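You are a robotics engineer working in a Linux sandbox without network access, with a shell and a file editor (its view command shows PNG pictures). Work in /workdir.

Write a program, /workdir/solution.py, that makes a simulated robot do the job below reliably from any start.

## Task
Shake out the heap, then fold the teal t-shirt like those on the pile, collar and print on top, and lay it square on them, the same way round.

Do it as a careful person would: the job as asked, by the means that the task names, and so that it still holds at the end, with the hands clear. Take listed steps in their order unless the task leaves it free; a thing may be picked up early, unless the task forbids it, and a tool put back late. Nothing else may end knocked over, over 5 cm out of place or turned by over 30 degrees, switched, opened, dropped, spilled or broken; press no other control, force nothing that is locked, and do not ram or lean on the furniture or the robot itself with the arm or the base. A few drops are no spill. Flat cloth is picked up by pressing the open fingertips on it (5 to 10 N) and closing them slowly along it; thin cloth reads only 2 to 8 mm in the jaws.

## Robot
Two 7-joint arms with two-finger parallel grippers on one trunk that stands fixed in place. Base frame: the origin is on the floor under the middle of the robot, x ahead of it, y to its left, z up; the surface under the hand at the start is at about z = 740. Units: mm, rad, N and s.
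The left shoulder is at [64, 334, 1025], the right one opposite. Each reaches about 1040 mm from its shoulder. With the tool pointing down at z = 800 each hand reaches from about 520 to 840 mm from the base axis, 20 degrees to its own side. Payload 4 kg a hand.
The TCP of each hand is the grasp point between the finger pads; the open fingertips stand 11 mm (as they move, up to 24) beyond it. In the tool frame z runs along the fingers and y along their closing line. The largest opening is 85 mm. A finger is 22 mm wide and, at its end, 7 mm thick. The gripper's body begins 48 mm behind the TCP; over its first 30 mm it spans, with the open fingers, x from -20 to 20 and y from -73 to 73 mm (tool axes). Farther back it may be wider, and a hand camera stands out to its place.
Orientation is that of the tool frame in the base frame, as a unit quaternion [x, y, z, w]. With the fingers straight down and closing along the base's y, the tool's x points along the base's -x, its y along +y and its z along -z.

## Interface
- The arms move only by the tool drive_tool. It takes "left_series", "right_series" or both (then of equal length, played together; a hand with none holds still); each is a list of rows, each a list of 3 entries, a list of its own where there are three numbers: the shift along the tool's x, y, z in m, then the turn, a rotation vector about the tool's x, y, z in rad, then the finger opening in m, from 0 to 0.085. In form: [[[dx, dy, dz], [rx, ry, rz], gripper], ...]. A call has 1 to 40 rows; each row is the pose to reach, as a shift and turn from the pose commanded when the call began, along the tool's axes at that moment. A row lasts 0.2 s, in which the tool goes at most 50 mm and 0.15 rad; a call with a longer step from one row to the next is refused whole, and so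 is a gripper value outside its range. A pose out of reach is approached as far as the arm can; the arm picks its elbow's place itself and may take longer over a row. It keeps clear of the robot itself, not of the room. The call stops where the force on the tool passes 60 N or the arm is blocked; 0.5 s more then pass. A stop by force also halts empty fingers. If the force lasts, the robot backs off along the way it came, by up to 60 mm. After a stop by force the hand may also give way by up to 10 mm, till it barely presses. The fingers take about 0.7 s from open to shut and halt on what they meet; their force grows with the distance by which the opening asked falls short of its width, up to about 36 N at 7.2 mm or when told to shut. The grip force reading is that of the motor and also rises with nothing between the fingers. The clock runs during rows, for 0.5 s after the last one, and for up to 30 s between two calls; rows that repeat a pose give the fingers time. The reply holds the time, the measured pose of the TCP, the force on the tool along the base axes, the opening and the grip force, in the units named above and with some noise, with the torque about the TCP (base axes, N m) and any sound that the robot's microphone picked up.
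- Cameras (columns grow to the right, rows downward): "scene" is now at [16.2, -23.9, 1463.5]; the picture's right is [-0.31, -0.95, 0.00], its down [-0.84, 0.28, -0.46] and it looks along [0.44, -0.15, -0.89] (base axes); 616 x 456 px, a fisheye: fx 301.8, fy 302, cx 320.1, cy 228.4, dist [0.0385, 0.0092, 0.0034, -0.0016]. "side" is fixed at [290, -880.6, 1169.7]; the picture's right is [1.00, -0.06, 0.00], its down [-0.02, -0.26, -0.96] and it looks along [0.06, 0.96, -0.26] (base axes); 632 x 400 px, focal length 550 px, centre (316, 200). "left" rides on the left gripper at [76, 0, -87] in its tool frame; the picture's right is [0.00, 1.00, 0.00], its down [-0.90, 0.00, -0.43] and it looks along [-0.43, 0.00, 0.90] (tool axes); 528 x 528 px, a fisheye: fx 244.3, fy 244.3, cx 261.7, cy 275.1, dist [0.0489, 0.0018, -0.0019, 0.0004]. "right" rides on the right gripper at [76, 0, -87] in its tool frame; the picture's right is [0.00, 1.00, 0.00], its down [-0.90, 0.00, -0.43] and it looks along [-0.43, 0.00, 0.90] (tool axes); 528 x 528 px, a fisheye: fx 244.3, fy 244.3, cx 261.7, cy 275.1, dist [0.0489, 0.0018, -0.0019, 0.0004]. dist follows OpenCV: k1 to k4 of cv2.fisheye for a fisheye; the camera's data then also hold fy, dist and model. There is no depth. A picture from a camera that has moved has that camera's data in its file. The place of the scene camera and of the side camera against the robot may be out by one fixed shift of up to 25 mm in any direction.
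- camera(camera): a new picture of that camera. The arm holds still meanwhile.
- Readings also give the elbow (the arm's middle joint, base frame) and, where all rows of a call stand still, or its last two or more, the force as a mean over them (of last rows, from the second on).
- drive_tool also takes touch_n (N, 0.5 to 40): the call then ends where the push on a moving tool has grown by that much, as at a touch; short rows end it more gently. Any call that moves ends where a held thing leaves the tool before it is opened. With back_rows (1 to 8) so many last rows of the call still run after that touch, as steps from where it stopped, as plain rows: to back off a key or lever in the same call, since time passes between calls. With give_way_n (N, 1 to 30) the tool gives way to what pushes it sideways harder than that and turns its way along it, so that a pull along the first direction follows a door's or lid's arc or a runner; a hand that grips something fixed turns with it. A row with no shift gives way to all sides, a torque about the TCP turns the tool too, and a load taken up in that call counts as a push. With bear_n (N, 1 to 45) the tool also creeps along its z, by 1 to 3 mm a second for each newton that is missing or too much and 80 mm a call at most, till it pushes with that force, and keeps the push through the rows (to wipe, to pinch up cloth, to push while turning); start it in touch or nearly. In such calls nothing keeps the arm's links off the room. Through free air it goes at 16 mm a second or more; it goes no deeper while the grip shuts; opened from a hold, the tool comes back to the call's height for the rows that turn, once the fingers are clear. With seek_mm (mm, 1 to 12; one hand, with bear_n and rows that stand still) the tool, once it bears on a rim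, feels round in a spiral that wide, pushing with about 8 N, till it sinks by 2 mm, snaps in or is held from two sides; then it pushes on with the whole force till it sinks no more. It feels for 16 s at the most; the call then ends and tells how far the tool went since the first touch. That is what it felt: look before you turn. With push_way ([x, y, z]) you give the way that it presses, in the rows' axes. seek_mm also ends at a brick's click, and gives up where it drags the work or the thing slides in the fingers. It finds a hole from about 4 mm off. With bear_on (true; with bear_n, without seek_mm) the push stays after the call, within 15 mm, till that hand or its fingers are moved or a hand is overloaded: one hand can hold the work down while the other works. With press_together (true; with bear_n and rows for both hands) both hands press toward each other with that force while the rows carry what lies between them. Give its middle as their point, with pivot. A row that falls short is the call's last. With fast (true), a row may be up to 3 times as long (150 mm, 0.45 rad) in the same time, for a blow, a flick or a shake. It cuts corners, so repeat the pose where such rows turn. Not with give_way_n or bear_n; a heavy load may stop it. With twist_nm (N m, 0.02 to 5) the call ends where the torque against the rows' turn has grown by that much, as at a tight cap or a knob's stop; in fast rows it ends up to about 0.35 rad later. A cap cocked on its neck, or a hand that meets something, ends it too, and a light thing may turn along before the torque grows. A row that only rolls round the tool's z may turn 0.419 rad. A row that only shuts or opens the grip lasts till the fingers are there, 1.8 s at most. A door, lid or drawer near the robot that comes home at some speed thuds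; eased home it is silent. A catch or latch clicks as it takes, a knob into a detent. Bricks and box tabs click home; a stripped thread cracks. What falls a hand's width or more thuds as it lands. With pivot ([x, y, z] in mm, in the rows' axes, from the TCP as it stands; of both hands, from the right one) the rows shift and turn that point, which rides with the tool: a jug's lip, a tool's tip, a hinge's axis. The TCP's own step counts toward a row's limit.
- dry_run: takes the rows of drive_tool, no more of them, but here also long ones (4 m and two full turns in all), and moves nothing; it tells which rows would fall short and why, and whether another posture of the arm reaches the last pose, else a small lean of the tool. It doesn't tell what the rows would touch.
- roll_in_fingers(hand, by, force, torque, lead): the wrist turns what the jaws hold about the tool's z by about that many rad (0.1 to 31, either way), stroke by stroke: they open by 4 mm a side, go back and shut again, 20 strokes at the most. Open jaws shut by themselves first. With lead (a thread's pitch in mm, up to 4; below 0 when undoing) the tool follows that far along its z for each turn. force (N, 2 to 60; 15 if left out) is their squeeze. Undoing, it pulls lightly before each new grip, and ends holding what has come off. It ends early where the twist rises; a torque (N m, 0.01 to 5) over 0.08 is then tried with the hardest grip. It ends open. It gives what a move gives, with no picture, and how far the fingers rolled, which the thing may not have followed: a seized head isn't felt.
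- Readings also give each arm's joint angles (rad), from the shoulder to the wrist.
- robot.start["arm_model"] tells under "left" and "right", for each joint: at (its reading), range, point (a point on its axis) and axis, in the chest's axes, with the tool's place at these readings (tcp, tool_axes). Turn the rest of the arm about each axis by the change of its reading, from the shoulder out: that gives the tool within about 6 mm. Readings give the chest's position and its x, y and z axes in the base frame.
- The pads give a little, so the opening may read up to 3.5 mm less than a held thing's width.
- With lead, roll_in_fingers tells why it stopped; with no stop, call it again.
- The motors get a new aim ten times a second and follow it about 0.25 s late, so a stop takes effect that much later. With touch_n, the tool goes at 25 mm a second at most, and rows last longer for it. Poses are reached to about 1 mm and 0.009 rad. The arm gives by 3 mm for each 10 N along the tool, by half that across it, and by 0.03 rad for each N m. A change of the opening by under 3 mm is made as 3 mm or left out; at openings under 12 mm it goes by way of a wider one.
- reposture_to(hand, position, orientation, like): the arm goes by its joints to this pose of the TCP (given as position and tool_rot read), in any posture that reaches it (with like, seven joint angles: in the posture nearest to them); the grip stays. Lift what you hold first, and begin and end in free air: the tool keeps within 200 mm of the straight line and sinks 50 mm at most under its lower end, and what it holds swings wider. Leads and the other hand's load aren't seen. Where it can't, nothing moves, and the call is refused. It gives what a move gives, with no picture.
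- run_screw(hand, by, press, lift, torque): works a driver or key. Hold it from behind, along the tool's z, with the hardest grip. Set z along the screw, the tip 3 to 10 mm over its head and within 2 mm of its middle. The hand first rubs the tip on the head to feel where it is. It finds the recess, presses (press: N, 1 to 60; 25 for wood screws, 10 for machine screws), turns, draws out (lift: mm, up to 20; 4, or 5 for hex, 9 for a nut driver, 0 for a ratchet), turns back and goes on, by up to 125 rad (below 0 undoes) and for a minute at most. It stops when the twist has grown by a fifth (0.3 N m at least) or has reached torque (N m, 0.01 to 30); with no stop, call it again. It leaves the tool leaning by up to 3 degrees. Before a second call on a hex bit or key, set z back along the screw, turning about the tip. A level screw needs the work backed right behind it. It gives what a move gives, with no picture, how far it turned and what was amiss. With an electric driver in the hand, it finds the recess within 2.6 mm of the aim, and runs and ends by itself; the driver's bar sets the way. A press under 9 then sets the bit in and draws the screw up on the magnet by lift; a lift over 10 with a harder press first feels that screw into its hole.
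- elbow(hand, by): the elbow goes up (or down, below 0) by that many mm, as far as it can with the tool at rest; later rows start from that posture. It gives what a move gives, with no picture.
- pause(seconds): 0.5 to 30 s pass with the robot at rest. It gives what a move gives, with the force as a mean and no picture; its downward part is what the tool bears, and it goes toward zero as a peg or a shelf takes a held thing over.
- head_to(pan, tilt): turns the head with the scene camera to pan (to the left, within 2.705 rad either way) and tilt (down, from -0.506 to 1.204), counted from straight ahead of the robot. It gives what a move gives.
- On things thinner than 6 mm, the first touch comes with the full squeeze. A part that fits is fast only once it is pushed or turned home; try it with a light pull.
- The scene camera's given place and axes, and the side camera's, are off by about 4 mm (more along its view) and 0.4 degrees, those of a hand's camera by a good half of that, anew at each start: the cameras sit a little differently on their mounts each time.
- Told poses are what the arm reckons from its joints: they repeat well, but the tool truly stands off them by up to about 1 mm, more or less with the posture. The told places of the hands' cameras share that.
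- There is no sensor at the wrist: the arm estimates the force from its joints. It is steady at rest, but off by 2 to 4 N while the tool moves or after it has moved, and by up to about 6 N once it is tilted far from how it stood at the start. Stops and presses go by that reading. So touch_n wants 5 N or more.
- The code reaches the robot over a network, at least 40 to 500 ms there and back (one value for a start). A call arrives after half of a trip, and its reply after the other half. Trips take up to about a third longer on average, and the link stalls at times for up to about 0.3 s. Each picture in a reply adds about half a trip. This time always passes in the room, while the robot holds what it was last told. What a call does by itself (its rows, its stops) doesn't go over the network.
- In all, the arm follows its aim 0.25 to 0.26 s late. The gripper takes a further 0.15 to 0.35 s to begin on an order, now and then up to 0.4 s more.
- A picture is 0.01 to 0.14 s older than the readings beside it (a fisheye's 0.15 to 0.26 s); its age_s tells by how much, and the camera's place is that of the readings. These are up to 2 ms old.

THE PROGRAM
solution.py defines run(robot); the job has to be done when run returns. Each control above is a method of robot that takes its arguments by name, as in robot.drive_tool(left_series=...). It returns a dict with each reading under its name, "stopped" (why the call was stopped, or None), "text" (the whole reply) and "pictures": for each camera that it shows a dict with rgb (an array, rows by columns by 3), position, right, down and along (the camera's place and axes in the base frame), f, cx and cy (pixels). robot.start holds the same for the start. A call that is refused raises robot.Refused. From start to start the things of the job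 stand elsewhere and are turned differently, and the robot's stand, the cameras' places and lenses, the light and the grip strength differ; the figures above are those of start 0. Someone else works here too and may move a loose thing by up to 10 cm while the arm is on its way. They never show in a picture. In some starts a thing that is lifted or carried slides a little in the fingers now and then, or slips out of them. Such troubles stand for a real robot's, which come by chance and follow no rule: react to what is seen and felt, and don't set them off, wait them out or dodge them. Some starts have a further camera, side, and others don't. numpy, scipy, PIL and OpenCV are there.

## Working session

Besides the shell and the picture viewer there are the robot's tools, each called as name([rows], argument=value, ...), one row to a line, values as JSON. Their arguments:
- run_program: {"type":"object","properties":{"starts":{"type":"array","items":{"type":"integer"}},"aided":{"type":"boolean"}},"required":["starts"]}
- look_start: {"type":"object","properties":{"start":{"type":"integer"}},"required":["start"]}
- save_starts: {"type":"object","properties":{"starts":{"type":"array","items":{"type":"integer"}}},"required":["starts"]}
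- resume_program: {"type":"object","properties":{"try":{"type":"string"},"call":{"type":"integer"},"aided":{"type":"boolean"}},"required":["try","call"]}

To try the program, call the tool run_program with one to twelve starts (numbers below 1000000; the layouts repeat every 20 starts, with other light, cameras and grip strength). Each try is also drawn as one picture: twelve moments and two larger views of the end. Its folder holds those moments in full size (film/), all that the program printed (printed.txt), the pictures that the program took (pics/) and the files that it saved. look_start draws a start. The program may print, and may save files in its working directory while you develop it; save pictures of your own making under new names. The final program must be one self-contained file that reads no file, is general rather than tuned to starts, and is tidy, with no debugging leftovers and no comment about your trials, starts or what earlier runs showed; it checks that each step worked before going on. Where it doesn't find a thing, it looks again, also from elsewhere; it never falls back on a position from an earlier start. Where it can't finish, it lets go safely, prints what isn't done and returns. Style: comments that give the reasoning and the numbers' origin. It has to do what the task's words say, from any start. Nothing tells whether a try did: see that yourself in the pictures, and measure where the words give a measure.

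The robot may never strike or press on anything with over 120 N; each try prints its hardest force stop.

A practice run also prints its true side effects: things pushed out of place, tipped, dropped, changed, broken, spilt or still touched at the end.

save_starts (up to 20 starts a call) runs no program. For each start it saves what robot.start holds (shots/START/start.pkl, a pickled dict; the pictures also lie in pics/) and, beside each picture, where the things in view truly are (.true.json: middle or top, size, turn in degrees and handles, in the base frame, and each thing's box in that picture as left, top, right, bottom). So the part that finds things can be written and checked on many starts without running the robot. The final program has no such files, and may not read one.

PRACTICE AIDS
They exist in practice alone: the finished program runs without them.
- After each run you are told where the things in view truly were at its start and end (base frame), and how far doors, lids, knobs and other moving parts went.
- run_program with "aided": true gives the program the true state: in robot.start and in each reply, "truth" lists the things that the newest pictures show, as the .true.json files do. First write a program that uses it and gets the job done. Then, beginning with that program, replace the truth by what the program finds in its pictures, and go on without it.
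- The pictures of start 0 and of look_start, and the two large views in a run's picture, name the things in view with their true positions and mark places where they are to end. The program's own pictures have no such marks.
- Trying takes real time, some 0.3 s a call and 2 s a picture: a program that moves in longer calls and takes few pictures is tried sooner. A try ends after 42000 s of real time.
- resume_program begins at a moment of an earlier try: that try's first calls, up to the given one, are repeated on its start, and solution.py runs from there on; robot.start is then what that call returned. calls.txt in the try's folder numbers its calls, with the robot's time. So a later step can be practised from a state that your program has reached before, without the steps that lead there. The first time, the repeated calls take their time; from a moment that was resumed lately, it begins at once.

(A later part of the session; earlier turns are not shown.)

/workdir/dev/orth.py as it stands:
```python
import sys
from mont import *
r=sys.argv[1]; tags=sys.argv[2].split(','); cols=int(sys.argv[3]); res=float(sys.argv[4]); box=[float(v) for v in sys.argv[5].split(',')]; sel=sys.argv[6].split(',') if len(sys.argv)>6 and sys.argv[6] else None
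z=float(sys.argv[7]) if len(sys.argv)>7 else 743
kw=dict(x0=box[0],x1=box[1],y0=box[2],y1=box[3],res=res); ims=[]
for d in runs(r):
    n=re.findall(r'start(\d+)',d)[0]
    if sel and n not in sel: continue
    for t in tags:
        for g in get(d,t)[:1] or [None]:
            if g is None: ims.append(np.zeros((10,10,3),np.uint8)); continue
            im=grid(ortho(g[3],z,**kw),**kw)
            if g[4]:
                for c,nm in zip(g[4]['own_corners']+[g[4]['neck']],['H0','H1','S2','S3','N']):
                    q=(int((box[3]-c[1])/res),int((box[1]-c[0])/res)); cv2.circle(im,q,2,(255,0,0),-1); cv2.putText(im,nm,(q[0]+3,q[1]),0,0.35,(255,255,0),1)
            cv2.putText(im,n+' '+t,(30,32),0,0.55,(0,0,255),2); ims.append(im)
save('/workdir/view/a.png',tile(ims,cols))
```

run_program(starts=[0,1,2,3,4,5,7,8,9,10,11,12], aided=true)

```text
start 0: the program ran to its end; ended at 122 s after 56 calls; force stops 0; side effects: none; picture: runs/006_start0/film.png
truly, at the start (base frame, mm): teal t-shirt middle [393.0, -157.0, 784.0], its own corners (two of the hem, then the upper outer ends) [[487.0, -149.0, 744.0], [383.0, -176.0, 742.0], [474.0, -32.0, 752.0], [462.0, -217.0, 741.0]], the middle of its top edge [284.0, -126.0, 745.0], 12% lying open; folded teal t-shirt middle [406.0, -610.0, 769.0], turned -89.0 degrees; folded teal t-shirt middle [420.0, -606.0, 749.0], turned -90.0 degrees
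truly, at the end (base frame, mm): teal t-shirt middle [627.0, 37.0, 712.0], its own corners (two of the hem, then the upper outer ends) [[883.0, 201.0, 669.0], [885.0, -211.0, 745.0], [395.0, -253.0, 747.0], [517.0, 182.0, 477.0]], the middle of its top edge [328.0, 117.0, 742.0], 69% lying open; folded teal t-shirt middle [406.0, -610.0, 769.0], turned -89.0 degrees; folded teal t-shirt middle [420.0, -606.0, 749.0], turned -90.0 degrees; light switch rocker middle [986.0, 14.0, 1193.0], turned to 7.0 degrees (shut -7.0, open 7.0); second light switch rocker middle [986.0, -13.0, 1193.0], turned to 7.0 degrees (shut -7.0, open 7.0)
truly, parts that move: light switch rocker turns from -7 (shut) to 7 (open) degrees: 7 at the start, 7 to 7 on the way, 7 at the end; second light switch rocker turns from -7 (shut) to 7 (open) degrees: 7 at the start, 7 to 7 on the way, 7 at the end; door lever turns from 0 (shut) to 40 (open) degrees: -0 at the start, -0 to -0 on the way, -0 at the end

start 1: the program ran to its end; ended at 128 s after 57 calls; force stops 0; side effects: none; picture: runs/006_start1/film.png
truly, at the start (base frame, mm): teal t-shirt middle [393.0, -157.0, 784.0], its own corners (two of the hem, then the upper outer ends) [[487.0, -149.0, 744.0], [383.0, -176.0, 742.0], [474.0, -32.0, 752.0], [462.0, -217.0, 741.0]], the middle of its top edge [284.0, -126.0, 745.0], 12% lying open; folded teal t-shirt middle [416.0, -560.0, 769.0], turned -91.0 degrees; folded teal t-shirt middle [430.0, -559.0, 749.0], turned -92.0 degrees
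truly, at the end (base frame, mm): teal t-shirt middle [600.0, -85.0, 743.0], its own corners (two of the hem, then the upper outer ends) [[892.0, 171.0, 750.0], [887.0, -305.0, 754.0], [463.0, -385.0, 746.0], [412.0, 185.0, 669.0]], the middle of its top edge [292.0, -104.0, 744.0], 85% lying open; folded teal t-shirt middle [416.0, -560.0, 769.0], turned -91.0 degrees; folded teal t-shirt middle [430.0, -559.0, 749.0], turned -92.0 degrees; light switch rocker middle [986.0, 14.0, 1193.0], turned to 7.0 degrees (shut -7.0, open 7.0)
truly, parts that move: second light switch rocker turns from -7 (shut) to 7 (open) degrees: 7 at the start, 7 to 7 on the way, 7 at the end; light switch rocker turns from -7 (shut) to 7 (open) degrees: 7 at the start, 7 to 7 on the way, 7 at the end; door lever turns from 0 (shut) to 40 (open) degrees: -0 at the start, -0 to -0 on the way, -0 at the end

start 2: the program ran to its end; ended at 116 s after 56 calls; force stops 0; side effects: none; picture: runs/006_start2/film.png
truly, at the start (base frame, mm): teal t-shirt middle [393.0, -157.0, 784.0], its own corners (two of the hem, then the upper outer ends) [[487.0, -149.0, 744.0], [383.0, -176.0, 742.0], [474.0, -32.0, 752.0], [462.0, -217.0, 741.0]], the middle of its top edge [284.0, -126.0, 745.0], 12% lying open; folded teal t-shirt middle [414.0, -598.0, 769.0], turned -90.0 degrees; folded teal t-shirt middle [428.0, -595.0, 749.0], turned -91.0 degrees
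truly, at the end (base frame, mm): teal t-shirt middle [589.0, -174.0, 745.0], its own corners (two of the hem, then the upper outer ends) [[910.0, 59.0, 760.0], [888.0, -403.0, 751.0], [379.0, -432.0, 769.0], [418.0, 168.0, 749.0]], the middle of its top edge [277.0, -175.0, 742.0], 90% lying open; folded teal t-shirt middle [414.0, -598.0, 769.0], turned -90.0 degrees; folded teal t-shirt middle [428.0, -595.0, 749.0], turned -91.0 degrees
truly, parts that move: second light switch rocker turns from -7 (shut) to 7 (open) degrees: 7 at the start, 7 to 7 on the way, 7 at the end; light switch rocker turns from -7 (shut) to 7 (open) degrees: 7 at the start, 7 to 7 on the way, 7 at the end; door lever turns from 0 (shut) to 40 (open) degrees: -0 at the start, -0 to -0 on the way, -0 at the end

start 3: the program ran to its end; ended at 127 s after 57 calls; force stops 0; side effects: none; picture: runs/006_start3/film.png
truly, at the start (base frame, mm): teal t-shirt middle [377.0, -112.0, 784.0], its own corners (two of the hem, then the upper outer ends) [[283.0, -120.0, 744.0], [387.0, -94.0, 742.0], [297.0, -238.0, 752.0], [308.0, -53.0, 741.0]], the middle of its top edge [486.0, -144.0, 745.0], 12% lying open; folded teal t-shirt middle [421.0, -587.0, 769.0], turned -96.0 degrees; folded teal t-shirt middle [435.0, -593.0, 749.0], turned -98.0 degrees
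truly, at the end (base frame, mm): teal t-shirt middle [621.0, 36.0, 713.0], its own corners (two of the hem, then the upper outer ends) [[889.0, 211.0, 682.0], [894.0, -212.0, 758.0], [407.0, -249.0, 757.0], [504.0, 181.0, 476.0]], the middle of its top edge [318.0, 113.0, 742.0], 70% lying open; folded teal t-shirt middle [421.0, -587.0, 769.0], turned -96.0 degrees; folded teal t-shirt middle [435.0, -593.0, 749.0], turned -98.0 degrees; second light switch rocker middle [986.0, -13.0, 1193.0], turned to 7.0 degrees (shut -7.0, open 7.0)
truly, parts that move: light switch rocker turns from -7 (shut) to 7 (open) degrees: 7 at the start, 7 to 7 on the way, 7 at the end; second light switch rocker turns from -7 (shut) to 7 (open) degrees: 7 at the start, 7 to 7 on the way, 7 at the end; door lever turns from 0 (shut) to 40 (open) degrees: -0 at the start, -0 to -0 on the way, -0 at the end

start 4: the program ran to its end; ended at 128 s after 56 calls; force stops 0; side effects: none; picture: runs/006_start4/film.png
truly, at the start (base frame, mm): teal t-shirt middle [393.0, -157.0, 784.0], its own corners (two of the hem, then the upper outer ends) [[487.0, -149.0, 744.0], [383.0, -176.0, 742.0], [474.0, -32.0, 752.0], [462.0, -217.0, 741.0]], the middle of its top edge [284.0, -126.0, 745.0], 12% lying open; folded teal t-shirt middle [435.0, -561.0, 769.0], turned -100.0 degrees; folded teal t-shirt middle [448.0, -563.0, 749.0], turned -101.0 degrees
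truly, at the end (base frame, mm): teal t-shirt middle [588.0, -85.0, 742.0], its own corners (two of the hem, then the upper outer ends) [[900.0, 170.0, 752.0], [894.0, -303.0, 746.0], [397.0, -394.0, 769.0], [402.0, 184.0, 660.0]], the middle of its top edge [282.0, -96.0, 742.0], 89% lying open; folded teal t-shirt middle [435.0, -561.0, 769.0], turned -100.0 degrees; folded teal t-shirt middle [448.0, -563.0, 749.0], turned -101.0 degrees; light switch rocker middle [986.0, 14.0, 1193.0], turned to 7.0 degrees (shut -7.0, open 7.0)
truly, parts that move: second light switch rocker turns from -7 (shut) to 7 (open) degrees: 7 at the start, 7 to 7 on the way, 7 at the end; light switch rocker turns from -7 (shut) to 7 (open) degrees: 7 at the start, 7 to 7 on the way, 7 at the end; door lever turns from 0 (shut) to 40 (open) degrees: -0 at the start, -0 to -0 on the way, -0 at the end

start 5: the program ran to its end; ended at 132 s after 57 calls; force stops 0; side effects: none; picture: runs/006_start5/film.png
truly, at the start (base frame, mm): teal t-shirt middle [393.0, -157.0, 784.0], its own corners (two of the hem, then the upper outer ends) [[487.0, -149.0, 744.0], [383.0, -176.0, 742.0], [474.0, -32.0, 752.0], [462.0, -217.0, 741.0]], the middle of its top edge [284.0, -126.0, 745.0], 12% lying open; folded teal t-shirt middle [406.0, -501.0, 769.0], turned -84.0 degrees; folded teal t-shirt middle [418.0, -492.0, 749.0], turned -86.0 degrees
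truly, at the end (base frame, mm): teal t-shirt middle [617.0, -197.0, 751.0], its own corners (two of the hem, then the upper outer ends) [[911.0, 53.0, 750.0], [885.0, -408.0, 747.0], [404.0, -434.0, 795.0], [506.0, 36.0, 742.0]], the middle of its top edge [307.0, -199.0, 742.0], 79% lying open; folded teal t-shirt middle [406.0, -501.0, 769.0], turned -84.0 degrees; folded teal t-shirt middle [418.0, -492.0, 749.0], turned -86.0 degrees
truly, parts that move: light switch rocker turns from -7 (shut) to 7 (open) degrees: 7 at the start, 7 to 7 on the way, 7 at the end; second light switch rocker turns from -7 (shut) to 7 (open) degrees: 7 at the start, 7 to 7 on the way, 7 at the end; door lever turns from 0 (shut) to 40 (open) degrees: -0 at the start, -0 to -0 on the way, -0 at the end

start 7: the program ran to its end; ended at 124 s after 57 calls; force stops 0; side effects: none; picture: runs/006_start7/film.png
truly, at the start (base frame, mm): teal t-shirt middle [393.0, -157.0, 784.0], its own corners (two of the hem, then the upper outer ends) [[487.0, -149.0, 744.0], [383.0, -176.0, 742.0], [474.0, -32.0, 752.0], [462.0, -217.0, 741.0]], the middle of its top edge [284.0, -126.0, 745.0], 12% lying open; folded teal t-shirt middle [395.0, -496.0, 769.0], turned -89.0 degrees; folded teal t-shirt middle [408.0, -492.0, 749.0], turned -90.0 degrees
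truly, at the end (base frame, mm): teal t-shirt middle [599.0, -84.0, 745.0], its own corners (two of the hem, then the upper outer ends) [[902.0, 165.0, 749.0], [877.0, -307.0, 768.0], [384.0, -336.0, 769.0], [467.0, 192.0, 699.0]], the middle of its top edge [290.0, -92.0, 742.0], 84% lying open; folded teal t-shirt middle [395.0, -496.0, 769.0], turned -89.0 degrees; folded teal t-shirt middle [408.0, -492.0, 749.0], turned -90.0 degrees; second light switch rocker middle [986.0, -13.0, 1193.0], turned to 7.0 degrees (shut -7.0, open 7.0); light switch rocker middle [986.0, 14.0, 1193.0], turned to 7.0 degrees (shut -7.0, open 7.0)
truly, parts that move: light switch rocker turns from -7 (shut) to 7 (open) degrees: 7 at the start, 7 to 7 on the way, 7 at the end; second light switch rocker turns from -7 (shut) to 7 (open) degrees: 7 at the start, 7 to 7 on the way, 7 at the end; door lever turns from 0 (shut) to 40 (open) degrees: -0 at the start, -0 to -0 on the way, -0 at the end

start 8: the program ran to its end; ended at 137 s after 56 calls; force stops 0; side effects: none; picture: runs/006_start8/film.png
truly, at the start (base frame, mm): teal t-shirt middle [377.0, -112.0, 784.0], its own corners (two of the hem, then the upper outer ends) [[283.0, -120.0, 744.0], [387.0, -94.0, 742.0], [297.0, -238.0, 752.0], [308.0, -53.0, 741.0]], the middle of its top edge [486.0, -144.0, 745.0], 12% lying open; folded teal t-shirt middle [432.0, -518.0, 769.0], turned -91.0 degrees; folded teal t-shirt middle [447.0, -518.0, 749.0], turned -92.0 degrees
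truly, at the end (base frame, mm): teal t-shirt middle [589.0, -174.0, 749.0], its own corners (two of the hem, then the upper outer ends) [[902.0, 61.0, 755.0], [882.0, -407.0, 764.0], [378.0, -402.0, 793.0], [391.0, 105.0, 756.0]], the middle of its top edge [277.0, -173.0, 742.0], 84% lying open; folded teal t-shirt middle [432.0, -518.0, 769.0], turned -91.0 degrees; folded teal t-shirt middle [447.0, -518.0, 749.0], turned -92.0 degrees
truly, parts that move: light switch rocker turns from -7 (shut) to 7 (open) degrees: 7 at the start, 7 to 7 on the way, 7 at the end; second light switch rocker turns from -7 (shut) to 7 (open) degrees: 7 at the start, 7 to 7 on the way, 7 at the end; door lever turns from 0 (shut) to 40 (open) degrees: -0 at the start, -0 to -0 on the way, -0 at the end

start 9: the program ran to its end; ended at 114 s after 57 calls; force stops 0; side effects: none; picture: runs/006_start9/film.png
truly, at the start (base frame, mm): teal t-shirt middle [393.0, -157.0, 784.0], its own corners (two of the hem, then the upper outer ends) [[487.0, -149.0, 744.0], [383.0, -176.0, 742.0], [474.0, -32.0, 752.0], [462.0, -217.0, 741.0]], the middle of its top edge [284.0, -126.0, 745.0], 12% lying open; folded teal t-shirt middle [430.0, -562.0, 769.0], turned -82.0 degrees; folded teal t-shirt middle [441.0, -549.0, 749.0], turned -84.0 degrees
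truly, at the end (base frame, mm): teal t-shirt middle [617.0, 12.0, 723.0], its own corners (two of the hem, then the upper outer ends) [[895.0, 203.0, 676.0], [887.0, -212.0, 748.0], [419.0, -295.0, 754.0], [468.0, 181.0, 525.0]], the middle of its top edge [310.0, 48.0, 742.0], 76% lying open; folded teal t-shirt middle [430.0, -562.0, 769.0], turned -82.0 degrees; folded teal t-shirt middle [441.0, -549.0, 749.0], turned -84.0 degrees; second light switch rocker middle [986.0, -13.0, 1193.0], turned to 7.0 degrees (shut -7.0, open 7.0)
truly, parts that move: second light switch rocker turns from -7 (shut) to 7 (open) degrees: 7 at the start, 7 to 7 on the way, 7 at the end; light switch rocker turns from -7 (shut) to 7 (open) degrees: 7 at the start, 7 to 7 on the way, 7 at the end; door lever turns from 0 (shut) to 40 (open) degrees: -0 at the start, -0 to -0 on the way, -0 at the end

start 10: the program ran to its end; ended at 111 s after 56 calls; force stops 0; side effects: none; picture: runs/006_start10/film.png
truly, at the start (base frame, mm): teal t-shirt middle [377.0, -113.0, 784.0], its own corners (two of the hem, then the upper outer ends) [[283.0, -121.0, 744.0], [387.0, -94.0, 742.0], [296.0, -238.0, 752.0], [308.0, -53.0, 741.0]], the middle of its top edge [486.0, -144.0, 745.0], 12% lying open; folded teal t-shirt middle [420.0, -571.0, 769.0], turned -100.0 degrees; folded teal t-shirt middle [432.0, -573.0, 749.0], turned -101.0 degrees
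truly, at the end (base frame, mm): teal t-shirt middle [612.0, -50.0, 746.0], its own corners (two of the hem, then the upper outer ends) [[881.0, 170.0, 756.0], [887.0, -291.0, 753.0], [386.0, -302.0, 757.0], [545.0, 166.0, 741.0]], the middle of its top edge [300.0, -14.0, 742.0], 80% lying open; folded teal t-shirt middle [420.0, -571.0, 769.0], turned -100.0 degrees; folded teal t-shirt middle [432.0, -573.0, 749.0], turned -101.0 degrees
truly, parts that move: light switch rocker turns from -7 (shut) to 7 (open) degrees: 7 at the start, 7 to 7 on the way, 7 at the end; second light switch rocker turns from -7 (shut) to 7 (open) degrees: 7 at the start, 7 to 7 on the way, 7 at the end; door lever turns from 0 (shut) to 40 (open) degrees: -0 at the start, -0 to -0 on the way, -0 at the end

start 11: the program ran to its end; ended at 118 s after 57 calls; force stops 0; side effects: none; picture: runs/006_start11/film.png
truly, at the start (base frame, mm): teal t-shirt middle [393.0, -157.0, 784.0], its own corners (two of the hem, then the upper outer ends) [[487.0, -149.0, 744.0], [383.0, -176.0, 742.0], [474.0, -32.0, 752.0], [462.0, -217.0, 741.0]], the middle of its top edge [284.0, -126.0, 745.0], 12% lying open; folded teal t-shirt middle [439.0, -627.0, 769.0], turned -105.0 degrees; folded teal t-shirt middle [450.0, -624.0, 749.0], turned -107.0 degrees
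truly, at the end (base frame, mm): teal t-shirt middle [594.0, -185.0, 745.0], its own corners (two of the hem, then the upper outer ends) [[898.0, 66.0, 752.0], [893.0, -402.0, 756.0], [381.0, -435.0, 766.0], [474.0, 91.0, 752.0]], the middle of its top edge [285.0, -188.0, 742.0], 85% lying open; folded teal t-shirt middle [439.0, -627.0, 769.0], turned -105.0 degrees; folded teal t-shirt middle [450.0, -624.0, 749.0], turned -107.0 degrees
truly, parts that move: second light switch rocker turns from -7 (shut) to 7 (open) degrees: 7 at the start, 7 to 7 on the way, 7 at the end; light switch rocker turns from -7 (shut) to 7 (open) degrees: 7 at the start, 7 to 7 on the way, 7 at the end; door lever turns from 0 (shut) to 40 (open) degrees: -0 at the start, -0 to -0 on the way, -0 at the end

start 12: the program ran to its end; ended at 110 s after 56 calls; force stops 0; side effects: none; picture: runs/006_start12/film.png
truly, at the start (base frame, mm): teal t-shirt middle [393.0, -157.0, 784.0], its own corners (two of the hem, then the upper outer ends) [[487.0, -149.0, 744.0], [383.0, -176.0, 742.0], [474.0, -32.0, 752.0], [462.0, -217.0, 741.0]], the middle of its top edge [284.0, -126.0, 745.0], 12% lying open; folded teal t-shirt middle [419.0, -476.0, 769.0], turned -93.0 degrees; folded teal t-shirt middle [433.0, -478.0, 749.0], turned -94.0 degrees
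truly, at the end (base frame, mm): teal t-shirt middle [612.0, 18.0, 719.0], its own corners (two of the hem, then the upper outer ends) [[887.0, 202.0, 673.0], [897.0, -215.0, 754.0], [406.0, -293.0, 749.0], [471.0, 182.0, 508.0]], the middle of its top edge [307.0, 64.0, 742.0], 74% lying open; folded teal t-shirt middle [419.0, -476.0, 769.0], turned -93.0 degrees; folded teal t-shirt middle [433.0, -478.0, 749.0], turned -94.0 degrees; second light switch rocker middle [986.0, -13.0, 1193.0], turned to 7.0 degrees (shut -7.0, open 7.0)
truly, parts that move: light switch rocker turns from -7 (shut) to 7 (open) degrees: 7 at the start, 7 to 7 on the way, 7 at the end; second light switch rocker turns from -7 (shut) to 7 (open) degrees: 7 at the start, 7 to 7 on the way, 7 at the end; door lever turns from 0 (shut) to 40 (open) degrees: -0 at the start, -0 to -0 on the way, -0 at the end
```

```bash
cd /workdir/dev; python3 orth.py 006 left_flat 4 2.0 150,1000,-600,260; grep -h -E "USING|^tip|^span|SHORT|STOP" ../runs/006_start*/log.txt | cut -c1-200
```

```text
tip [ 539.40446674 -167.17137089 1040.40732042] 5.656891130953115 truth [ 540. -169. 1040.]
span 730.7966540223041
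tip [ 548.90051053 -185.91383956 1043.60707398] 2.636338958905919 truth [ 543. -170. 1041.]
span 726.2981235435799
tip [ 600.3555523  -102.1452566  1097.85602715] 28.83494446305233 truth [ 601. -111. 1124.]
span 677.1270397505334
tip [ 540.32666888 -186.44970609 1046.21830547] 2.2088704059223514 truth [ 537. -172. 1044.]
span 724.3287934974958
tip [ 558.16802671 -231.32056304 1046.58035424] 0.7999677857415898 truth [ 542. -196. 1038.]
span 723.2790412097033
tip [ 551.47744481 -179.68377628 1039.79458458] 3.717123207371379 truth [ 557. -173. 1043.]
span 730.0722635445259
tip [ 589.19565683 -108.67998924 1077.34719086] 1.597297440211664 truth [ 543. -194. 1125.]
USING TRUTH
span 645.5028517048424
tip [ 545.31897751 -182.18620028 1032.86905407] 3.514474616424964 truth [ 541. -176. 1036.]
span 737.3410412143954
tip [ 565.21749003 -214.8059465  1036.5444381 ] 1.4902330617585318 truth [ 558. -216. 1035.]
span 732.4160204963931
tip [ 535.56835267 -178.77898318 1047.90648957] 3.562678756684871 truth [ 532. -162. 1047.]
span 723.2296761858678
tip [ 589.84284712  -71.11660495 1067.65969833] 2.986443404584706 truth [ 540. -173. 1136.]
USING TRUTH
span 635.3522997564772
tip [ 556.85232348 -198.88672307 1039.75315578] 2.7951818920951266 truth [ 545. -198. 1038.]
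span 729.5041144499918
```

View /workdir/view/a.png

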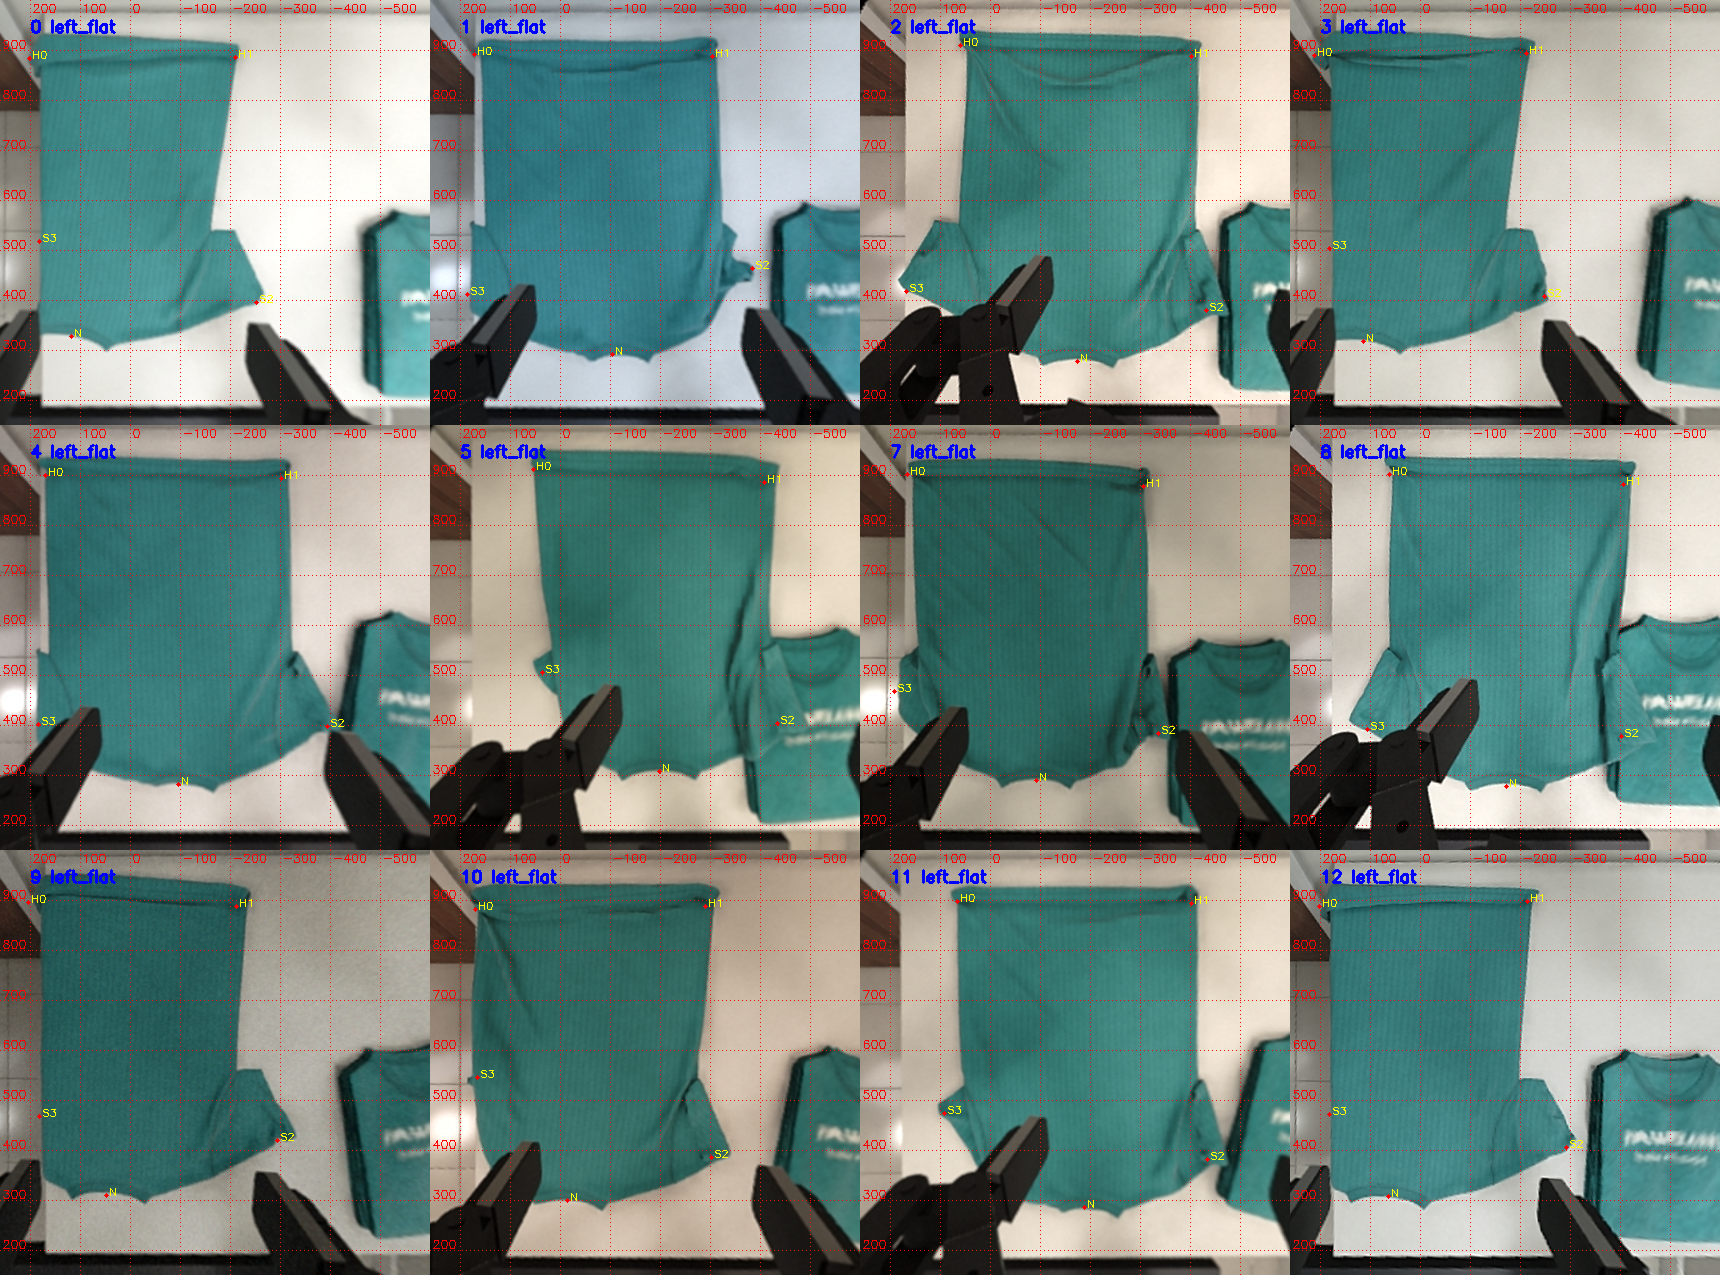

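```bash
cd /workdir/dev; python3 mont.py 006 left_tip0,left_jaws,scene_diag,scene_lay2,scene_ss,scene_hemhang 6 0.6 0,10,3,8,5
```

```text
(no output)
```

View /workdir/view/a.png

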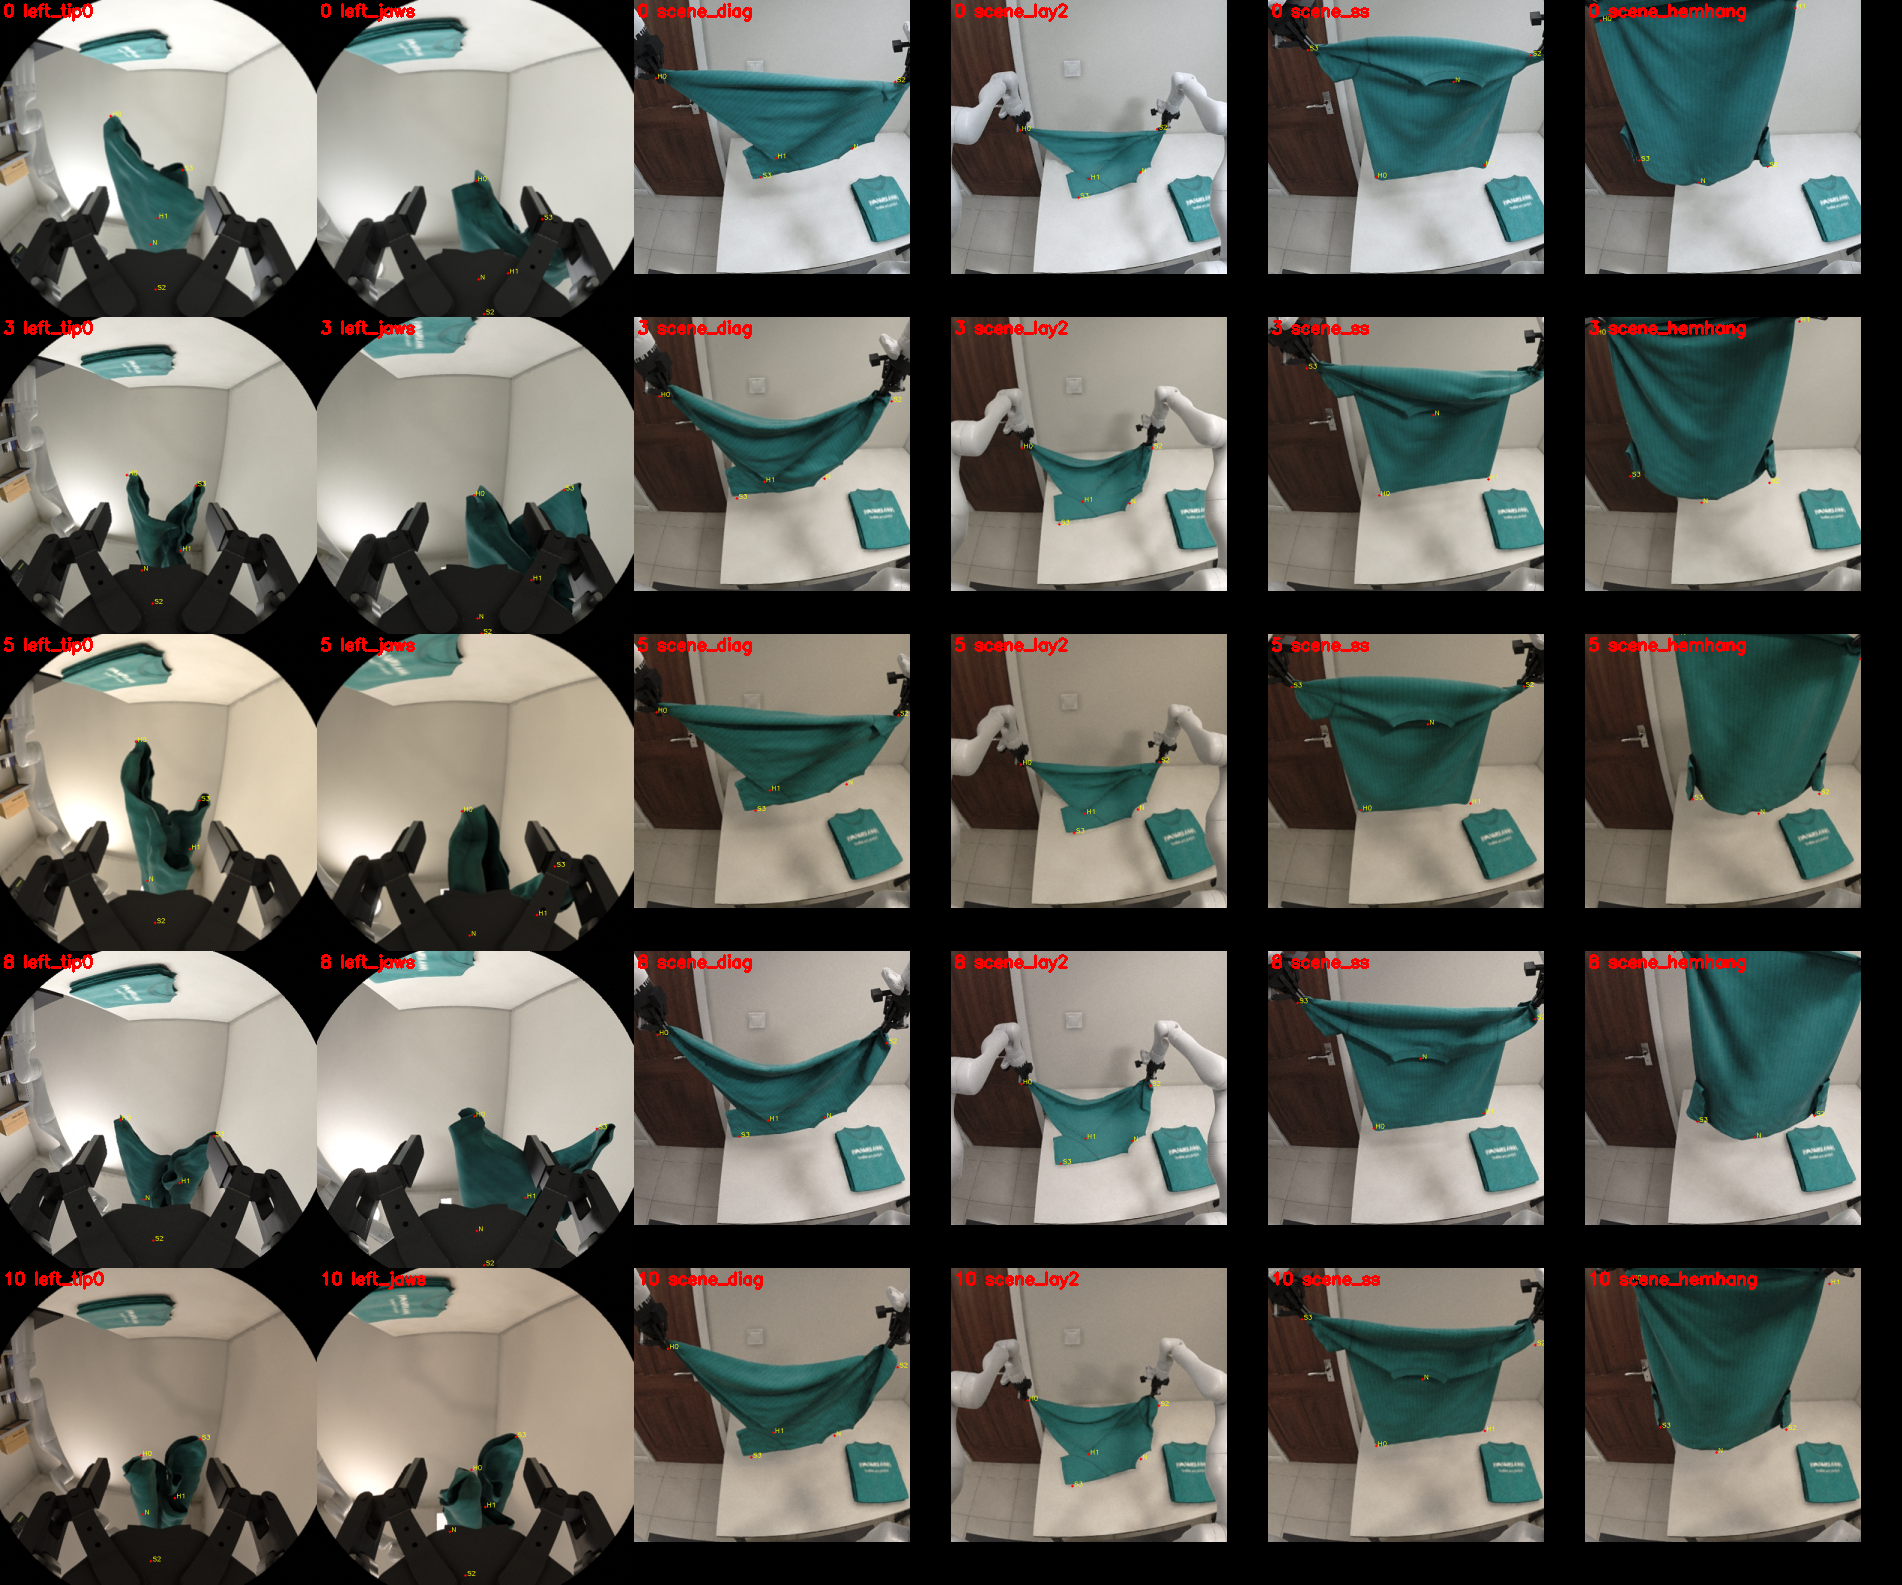

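```bash
cd /workdir/dev; for s in 0 1 3 8 10; do grep -E "^lobe| close " ../runs/006_start$s/log.txt | cut -c1-170; done; python3 orth.py 006 right_heap,right_lobe 4 1.1 180,580,-350,80 0,3,8,10 750; cp ../view/a.png ../view/b.png;  python3 mont.py 006 left_sleeve,scene_up,left_up,right_up 4 0.7 0,3,7
```

```text
lobe [460.15384615 -20.46153846] truth [474. -32. 752.]
#8 [  153s, 28.6] close (1 rows) | l [479.4, 280.0, 1079.8] F[0.2, -0.6, -1.5] o85.2 | r [451.0, -33.6, 767.4] F[2.3, 0.2, 9.5] o4.8 
#17 [  449s, 44.4] close (1 rows) | l [540.0, -170.1, 1040.4] F[0.0, -4.1, 2.6] o2.8 | r [578.5, -205.3, 1773.5] F[-1.4, -1.2, -3.1] o4.4 
#30 [  897s, 65.5] close (1 rows) | l [559.0, -29.1, 766.1] F[0.4, 0.3, 5.3] o3.6 | r [793.1, -479.3, 952.6] F[-0.1, -0.8, -2.3] o4.0 
#44 [ 1343s, 92.7] close (1 rows) | l [388.8, 45.7, 766.7] F[0.0, 0.3, 7.3] o14.8 | r [376.0, -385.3, 766.0] F[1.5, -0.3, 8.4] o4.0 
lobe [456.97142857 -21.6       ] truth [474. -32. 752.]
#8 [   92s, 26.9] close (1 rows) | l [480.2, 279.8, 1080.4] F[-0.1, -1.0, -1.2] o85.1 | r [448.1, -35.4, 767.9] F[-0.7, 1.1, 7.5] o12.0 
#18 [  478s, 47.6] close (1 rows) | l [549.4, -188.6, 1043.2] F[-2.4, -0.6, 0.5] o2.9 | r [578.7, -205.0, 1773.1] F[1.4, -3.2, -1.0] o4.4 
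#31 [  981s, 69.3] close (1 rows) | l [557.8, -30.6, 765.8] F[-0.6, 1.4, 3.1] o15.6 | r [793.6, -475.1, 952.4] F[0.2, -1.3, -0.7] o4.0 
#45 [ 1431s, 97.5] close (1 rows) | l [353.2, 55.4, 766.6] F[-0.5, -1.4, 5.5] o10.4 | r [393.4, -384.1, 766.8] F[-0.4, 0.8, 8.9] o4.8 
lobe [ 306.58536585 -222.        ] truth [ 297. -238.  752.]
#8 [  145s, 27.7] close (1 rows) | l [479.9, 280.3, 1079.8] F[-0.5, -0.1, 1.0] o85.1 | r [316.1, -205.0, 770.4] F[-3.0, 1.8, 21.8] o4.8 
#18 [  614s, 48.4] close (1 rows) | l [543.4, -197.0, 1124.8] F[0.8, -0.4, -5.5] o3.3 | r [578.7, -205.0, 1773.3] F[-1.0, 0.2, -1.2] o3.3 
#31 [ 1060s, 67.7] close (1 rows) | l [500.7, 75.4, 766.7] F[-2.1, 0.9, 7.1] o4.1 | r [793.9, -395.0, 952.3] F[1.6, -0.2, 2.2] o3.3 
#45 [ 1516s, 98.7] close (1 rows) | l [350.6, 37.8, 766.6] F[-1.2, -1.1, 8.3] o3.0 | r [395.4, -409.5, 766.1] F[1.0, 0.7, 7.5] o4.4 
lobe [ 306.97297297 -219.24324324] truth [ 297. -238.  752.]
#8 [  125s, 31.0] close (1 rows) | l [479.3, 280.0, 1080.2] F[-1.3, -0.3, 0.4] o85.2 | r [315.9, -202.4, 770.2] F[-3.0, 0.9, 18.1] o4.4 
#17 [  570s, 50.6] close (1 rows) | l [540.0, -175.9, 1136.2] F[3.6, -1.9, -4.2] o4.4 | r [579.0, -204.5, 1772.8] F[4.5, -0.5, -1.5] o3.6 
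#30 [ 1104s, 74.0] close (1 rows) | l [464.3, 65.9, 765.7] F[-1.1, 1.0, 5.3] o4.0 | r [794.7, -384.2, 954.0] F[0.0, 1.4, -0.7] o3.6 
#44 [ 1601s, 106.0] close (1 rows) | l [329.6, 52.9, 765.9] F[-1.2, 0.5, 8.0] o3.6 | r [386.6, -355.5, 766.4] F[0.4, -0.8, 6.7] o4.4 
lobe [ 301.79166667 -211.75      ] truth [ 296. -238.  752.]
#8 [   93s, 25.5] close (1 rows) | l [479.8, 279.9, 1080.0] F[-0.3, -0.1, 1.2] o85.1 | r [314.6, -197.1, 769.7] F[2.4, -2.0, 19.4] o2.8 
#17 [  371s, 39.2] close (1 rows) | l [600.9, -105.5, 1098.3] F[-0.7, -2.7, -0.7] o2.0 | r [578.7, -204.6, 1773.1] F[-0.3, 0.0, -0.7] o2.8 
#30 [  733s, 57.5] close (1 rows) | l [437.4, 16.1, 766.3] F[-0.4, 0.8, 6.6] o3.9 | r [793.5, -426.0, 952.7] F[-2.4, 1.7, 1.7] o2.8 
#44 [ 1210s, 84.9] close (1 rows) | l [368.0, 40.5, 768.7] F[-0.5, 2.0, 13.8] o3.6 | r [385.6, -389.2, 766.5] F[-2.9, 1.1, 9.5] o2.8 
```

View /workdir/view/b.png

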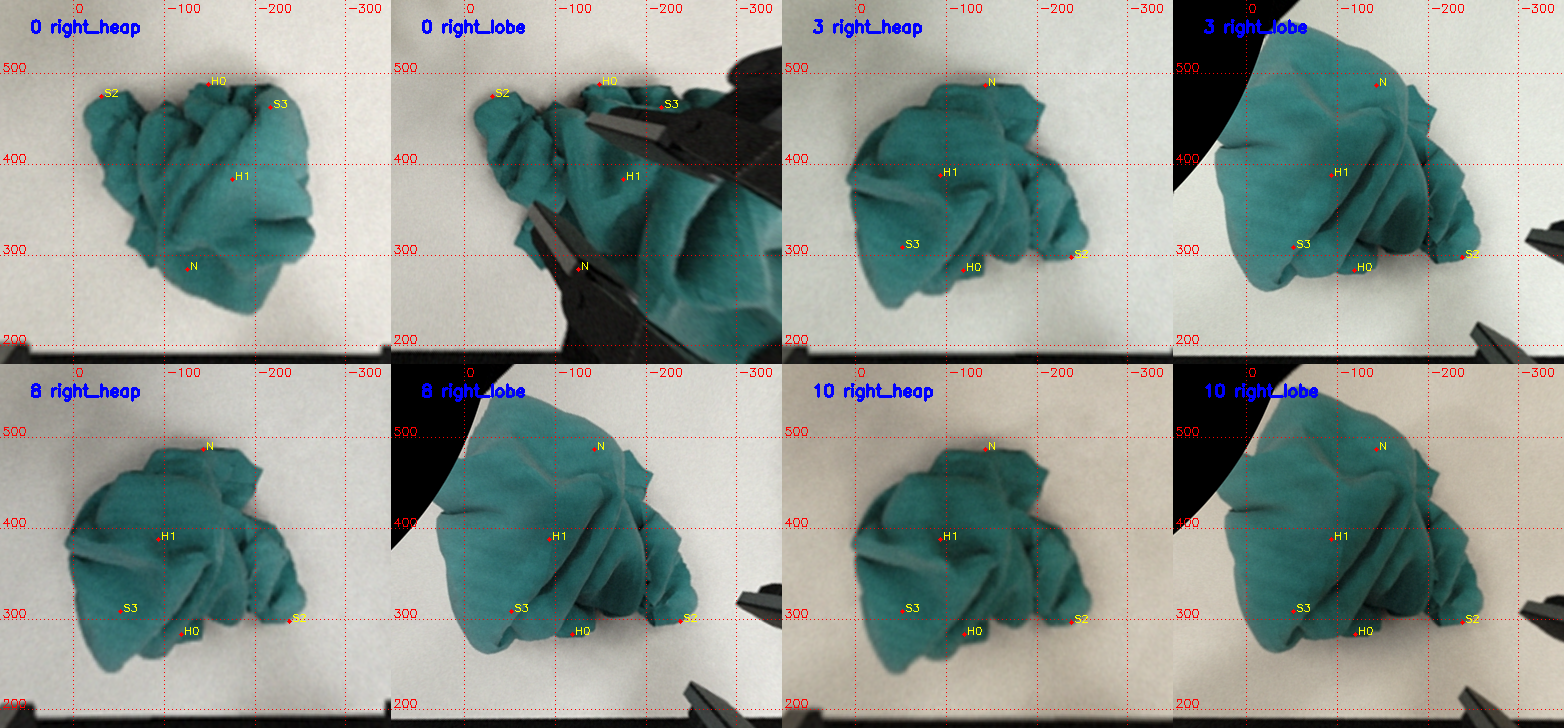

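View /workdir/view/a.png

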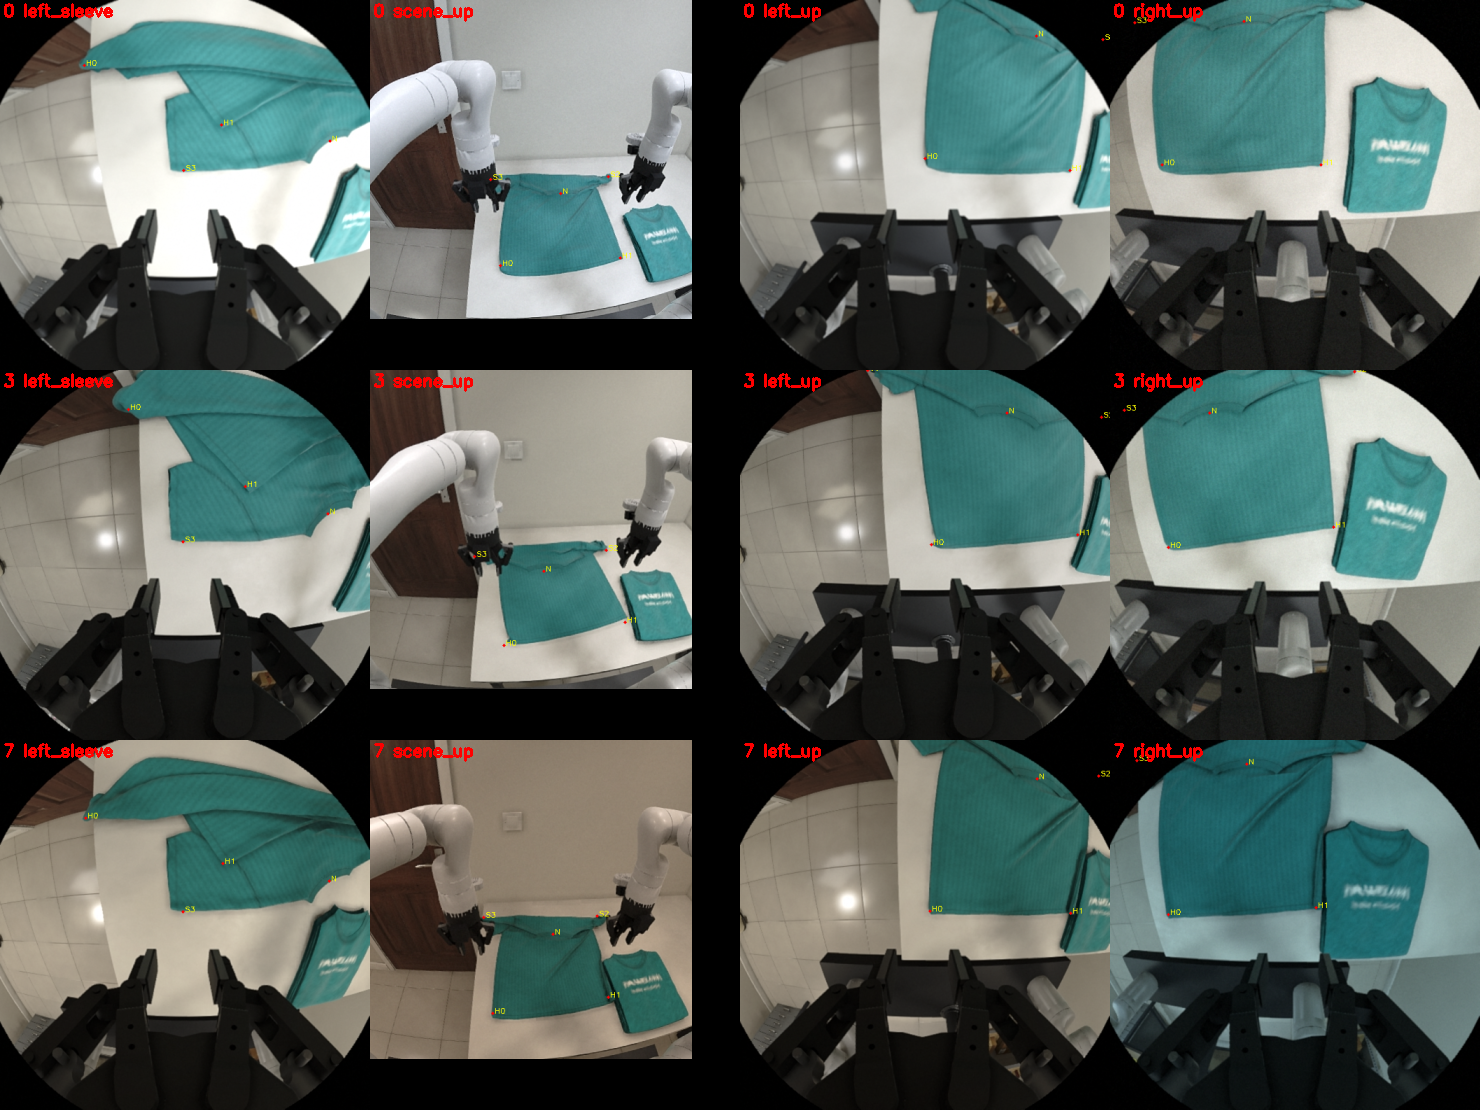

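```bash
cd /workdir/dev; python3 orth.py 006 left_flat 2 1.0 200,980,-520,240 2,12
```

```text
(no output)
```

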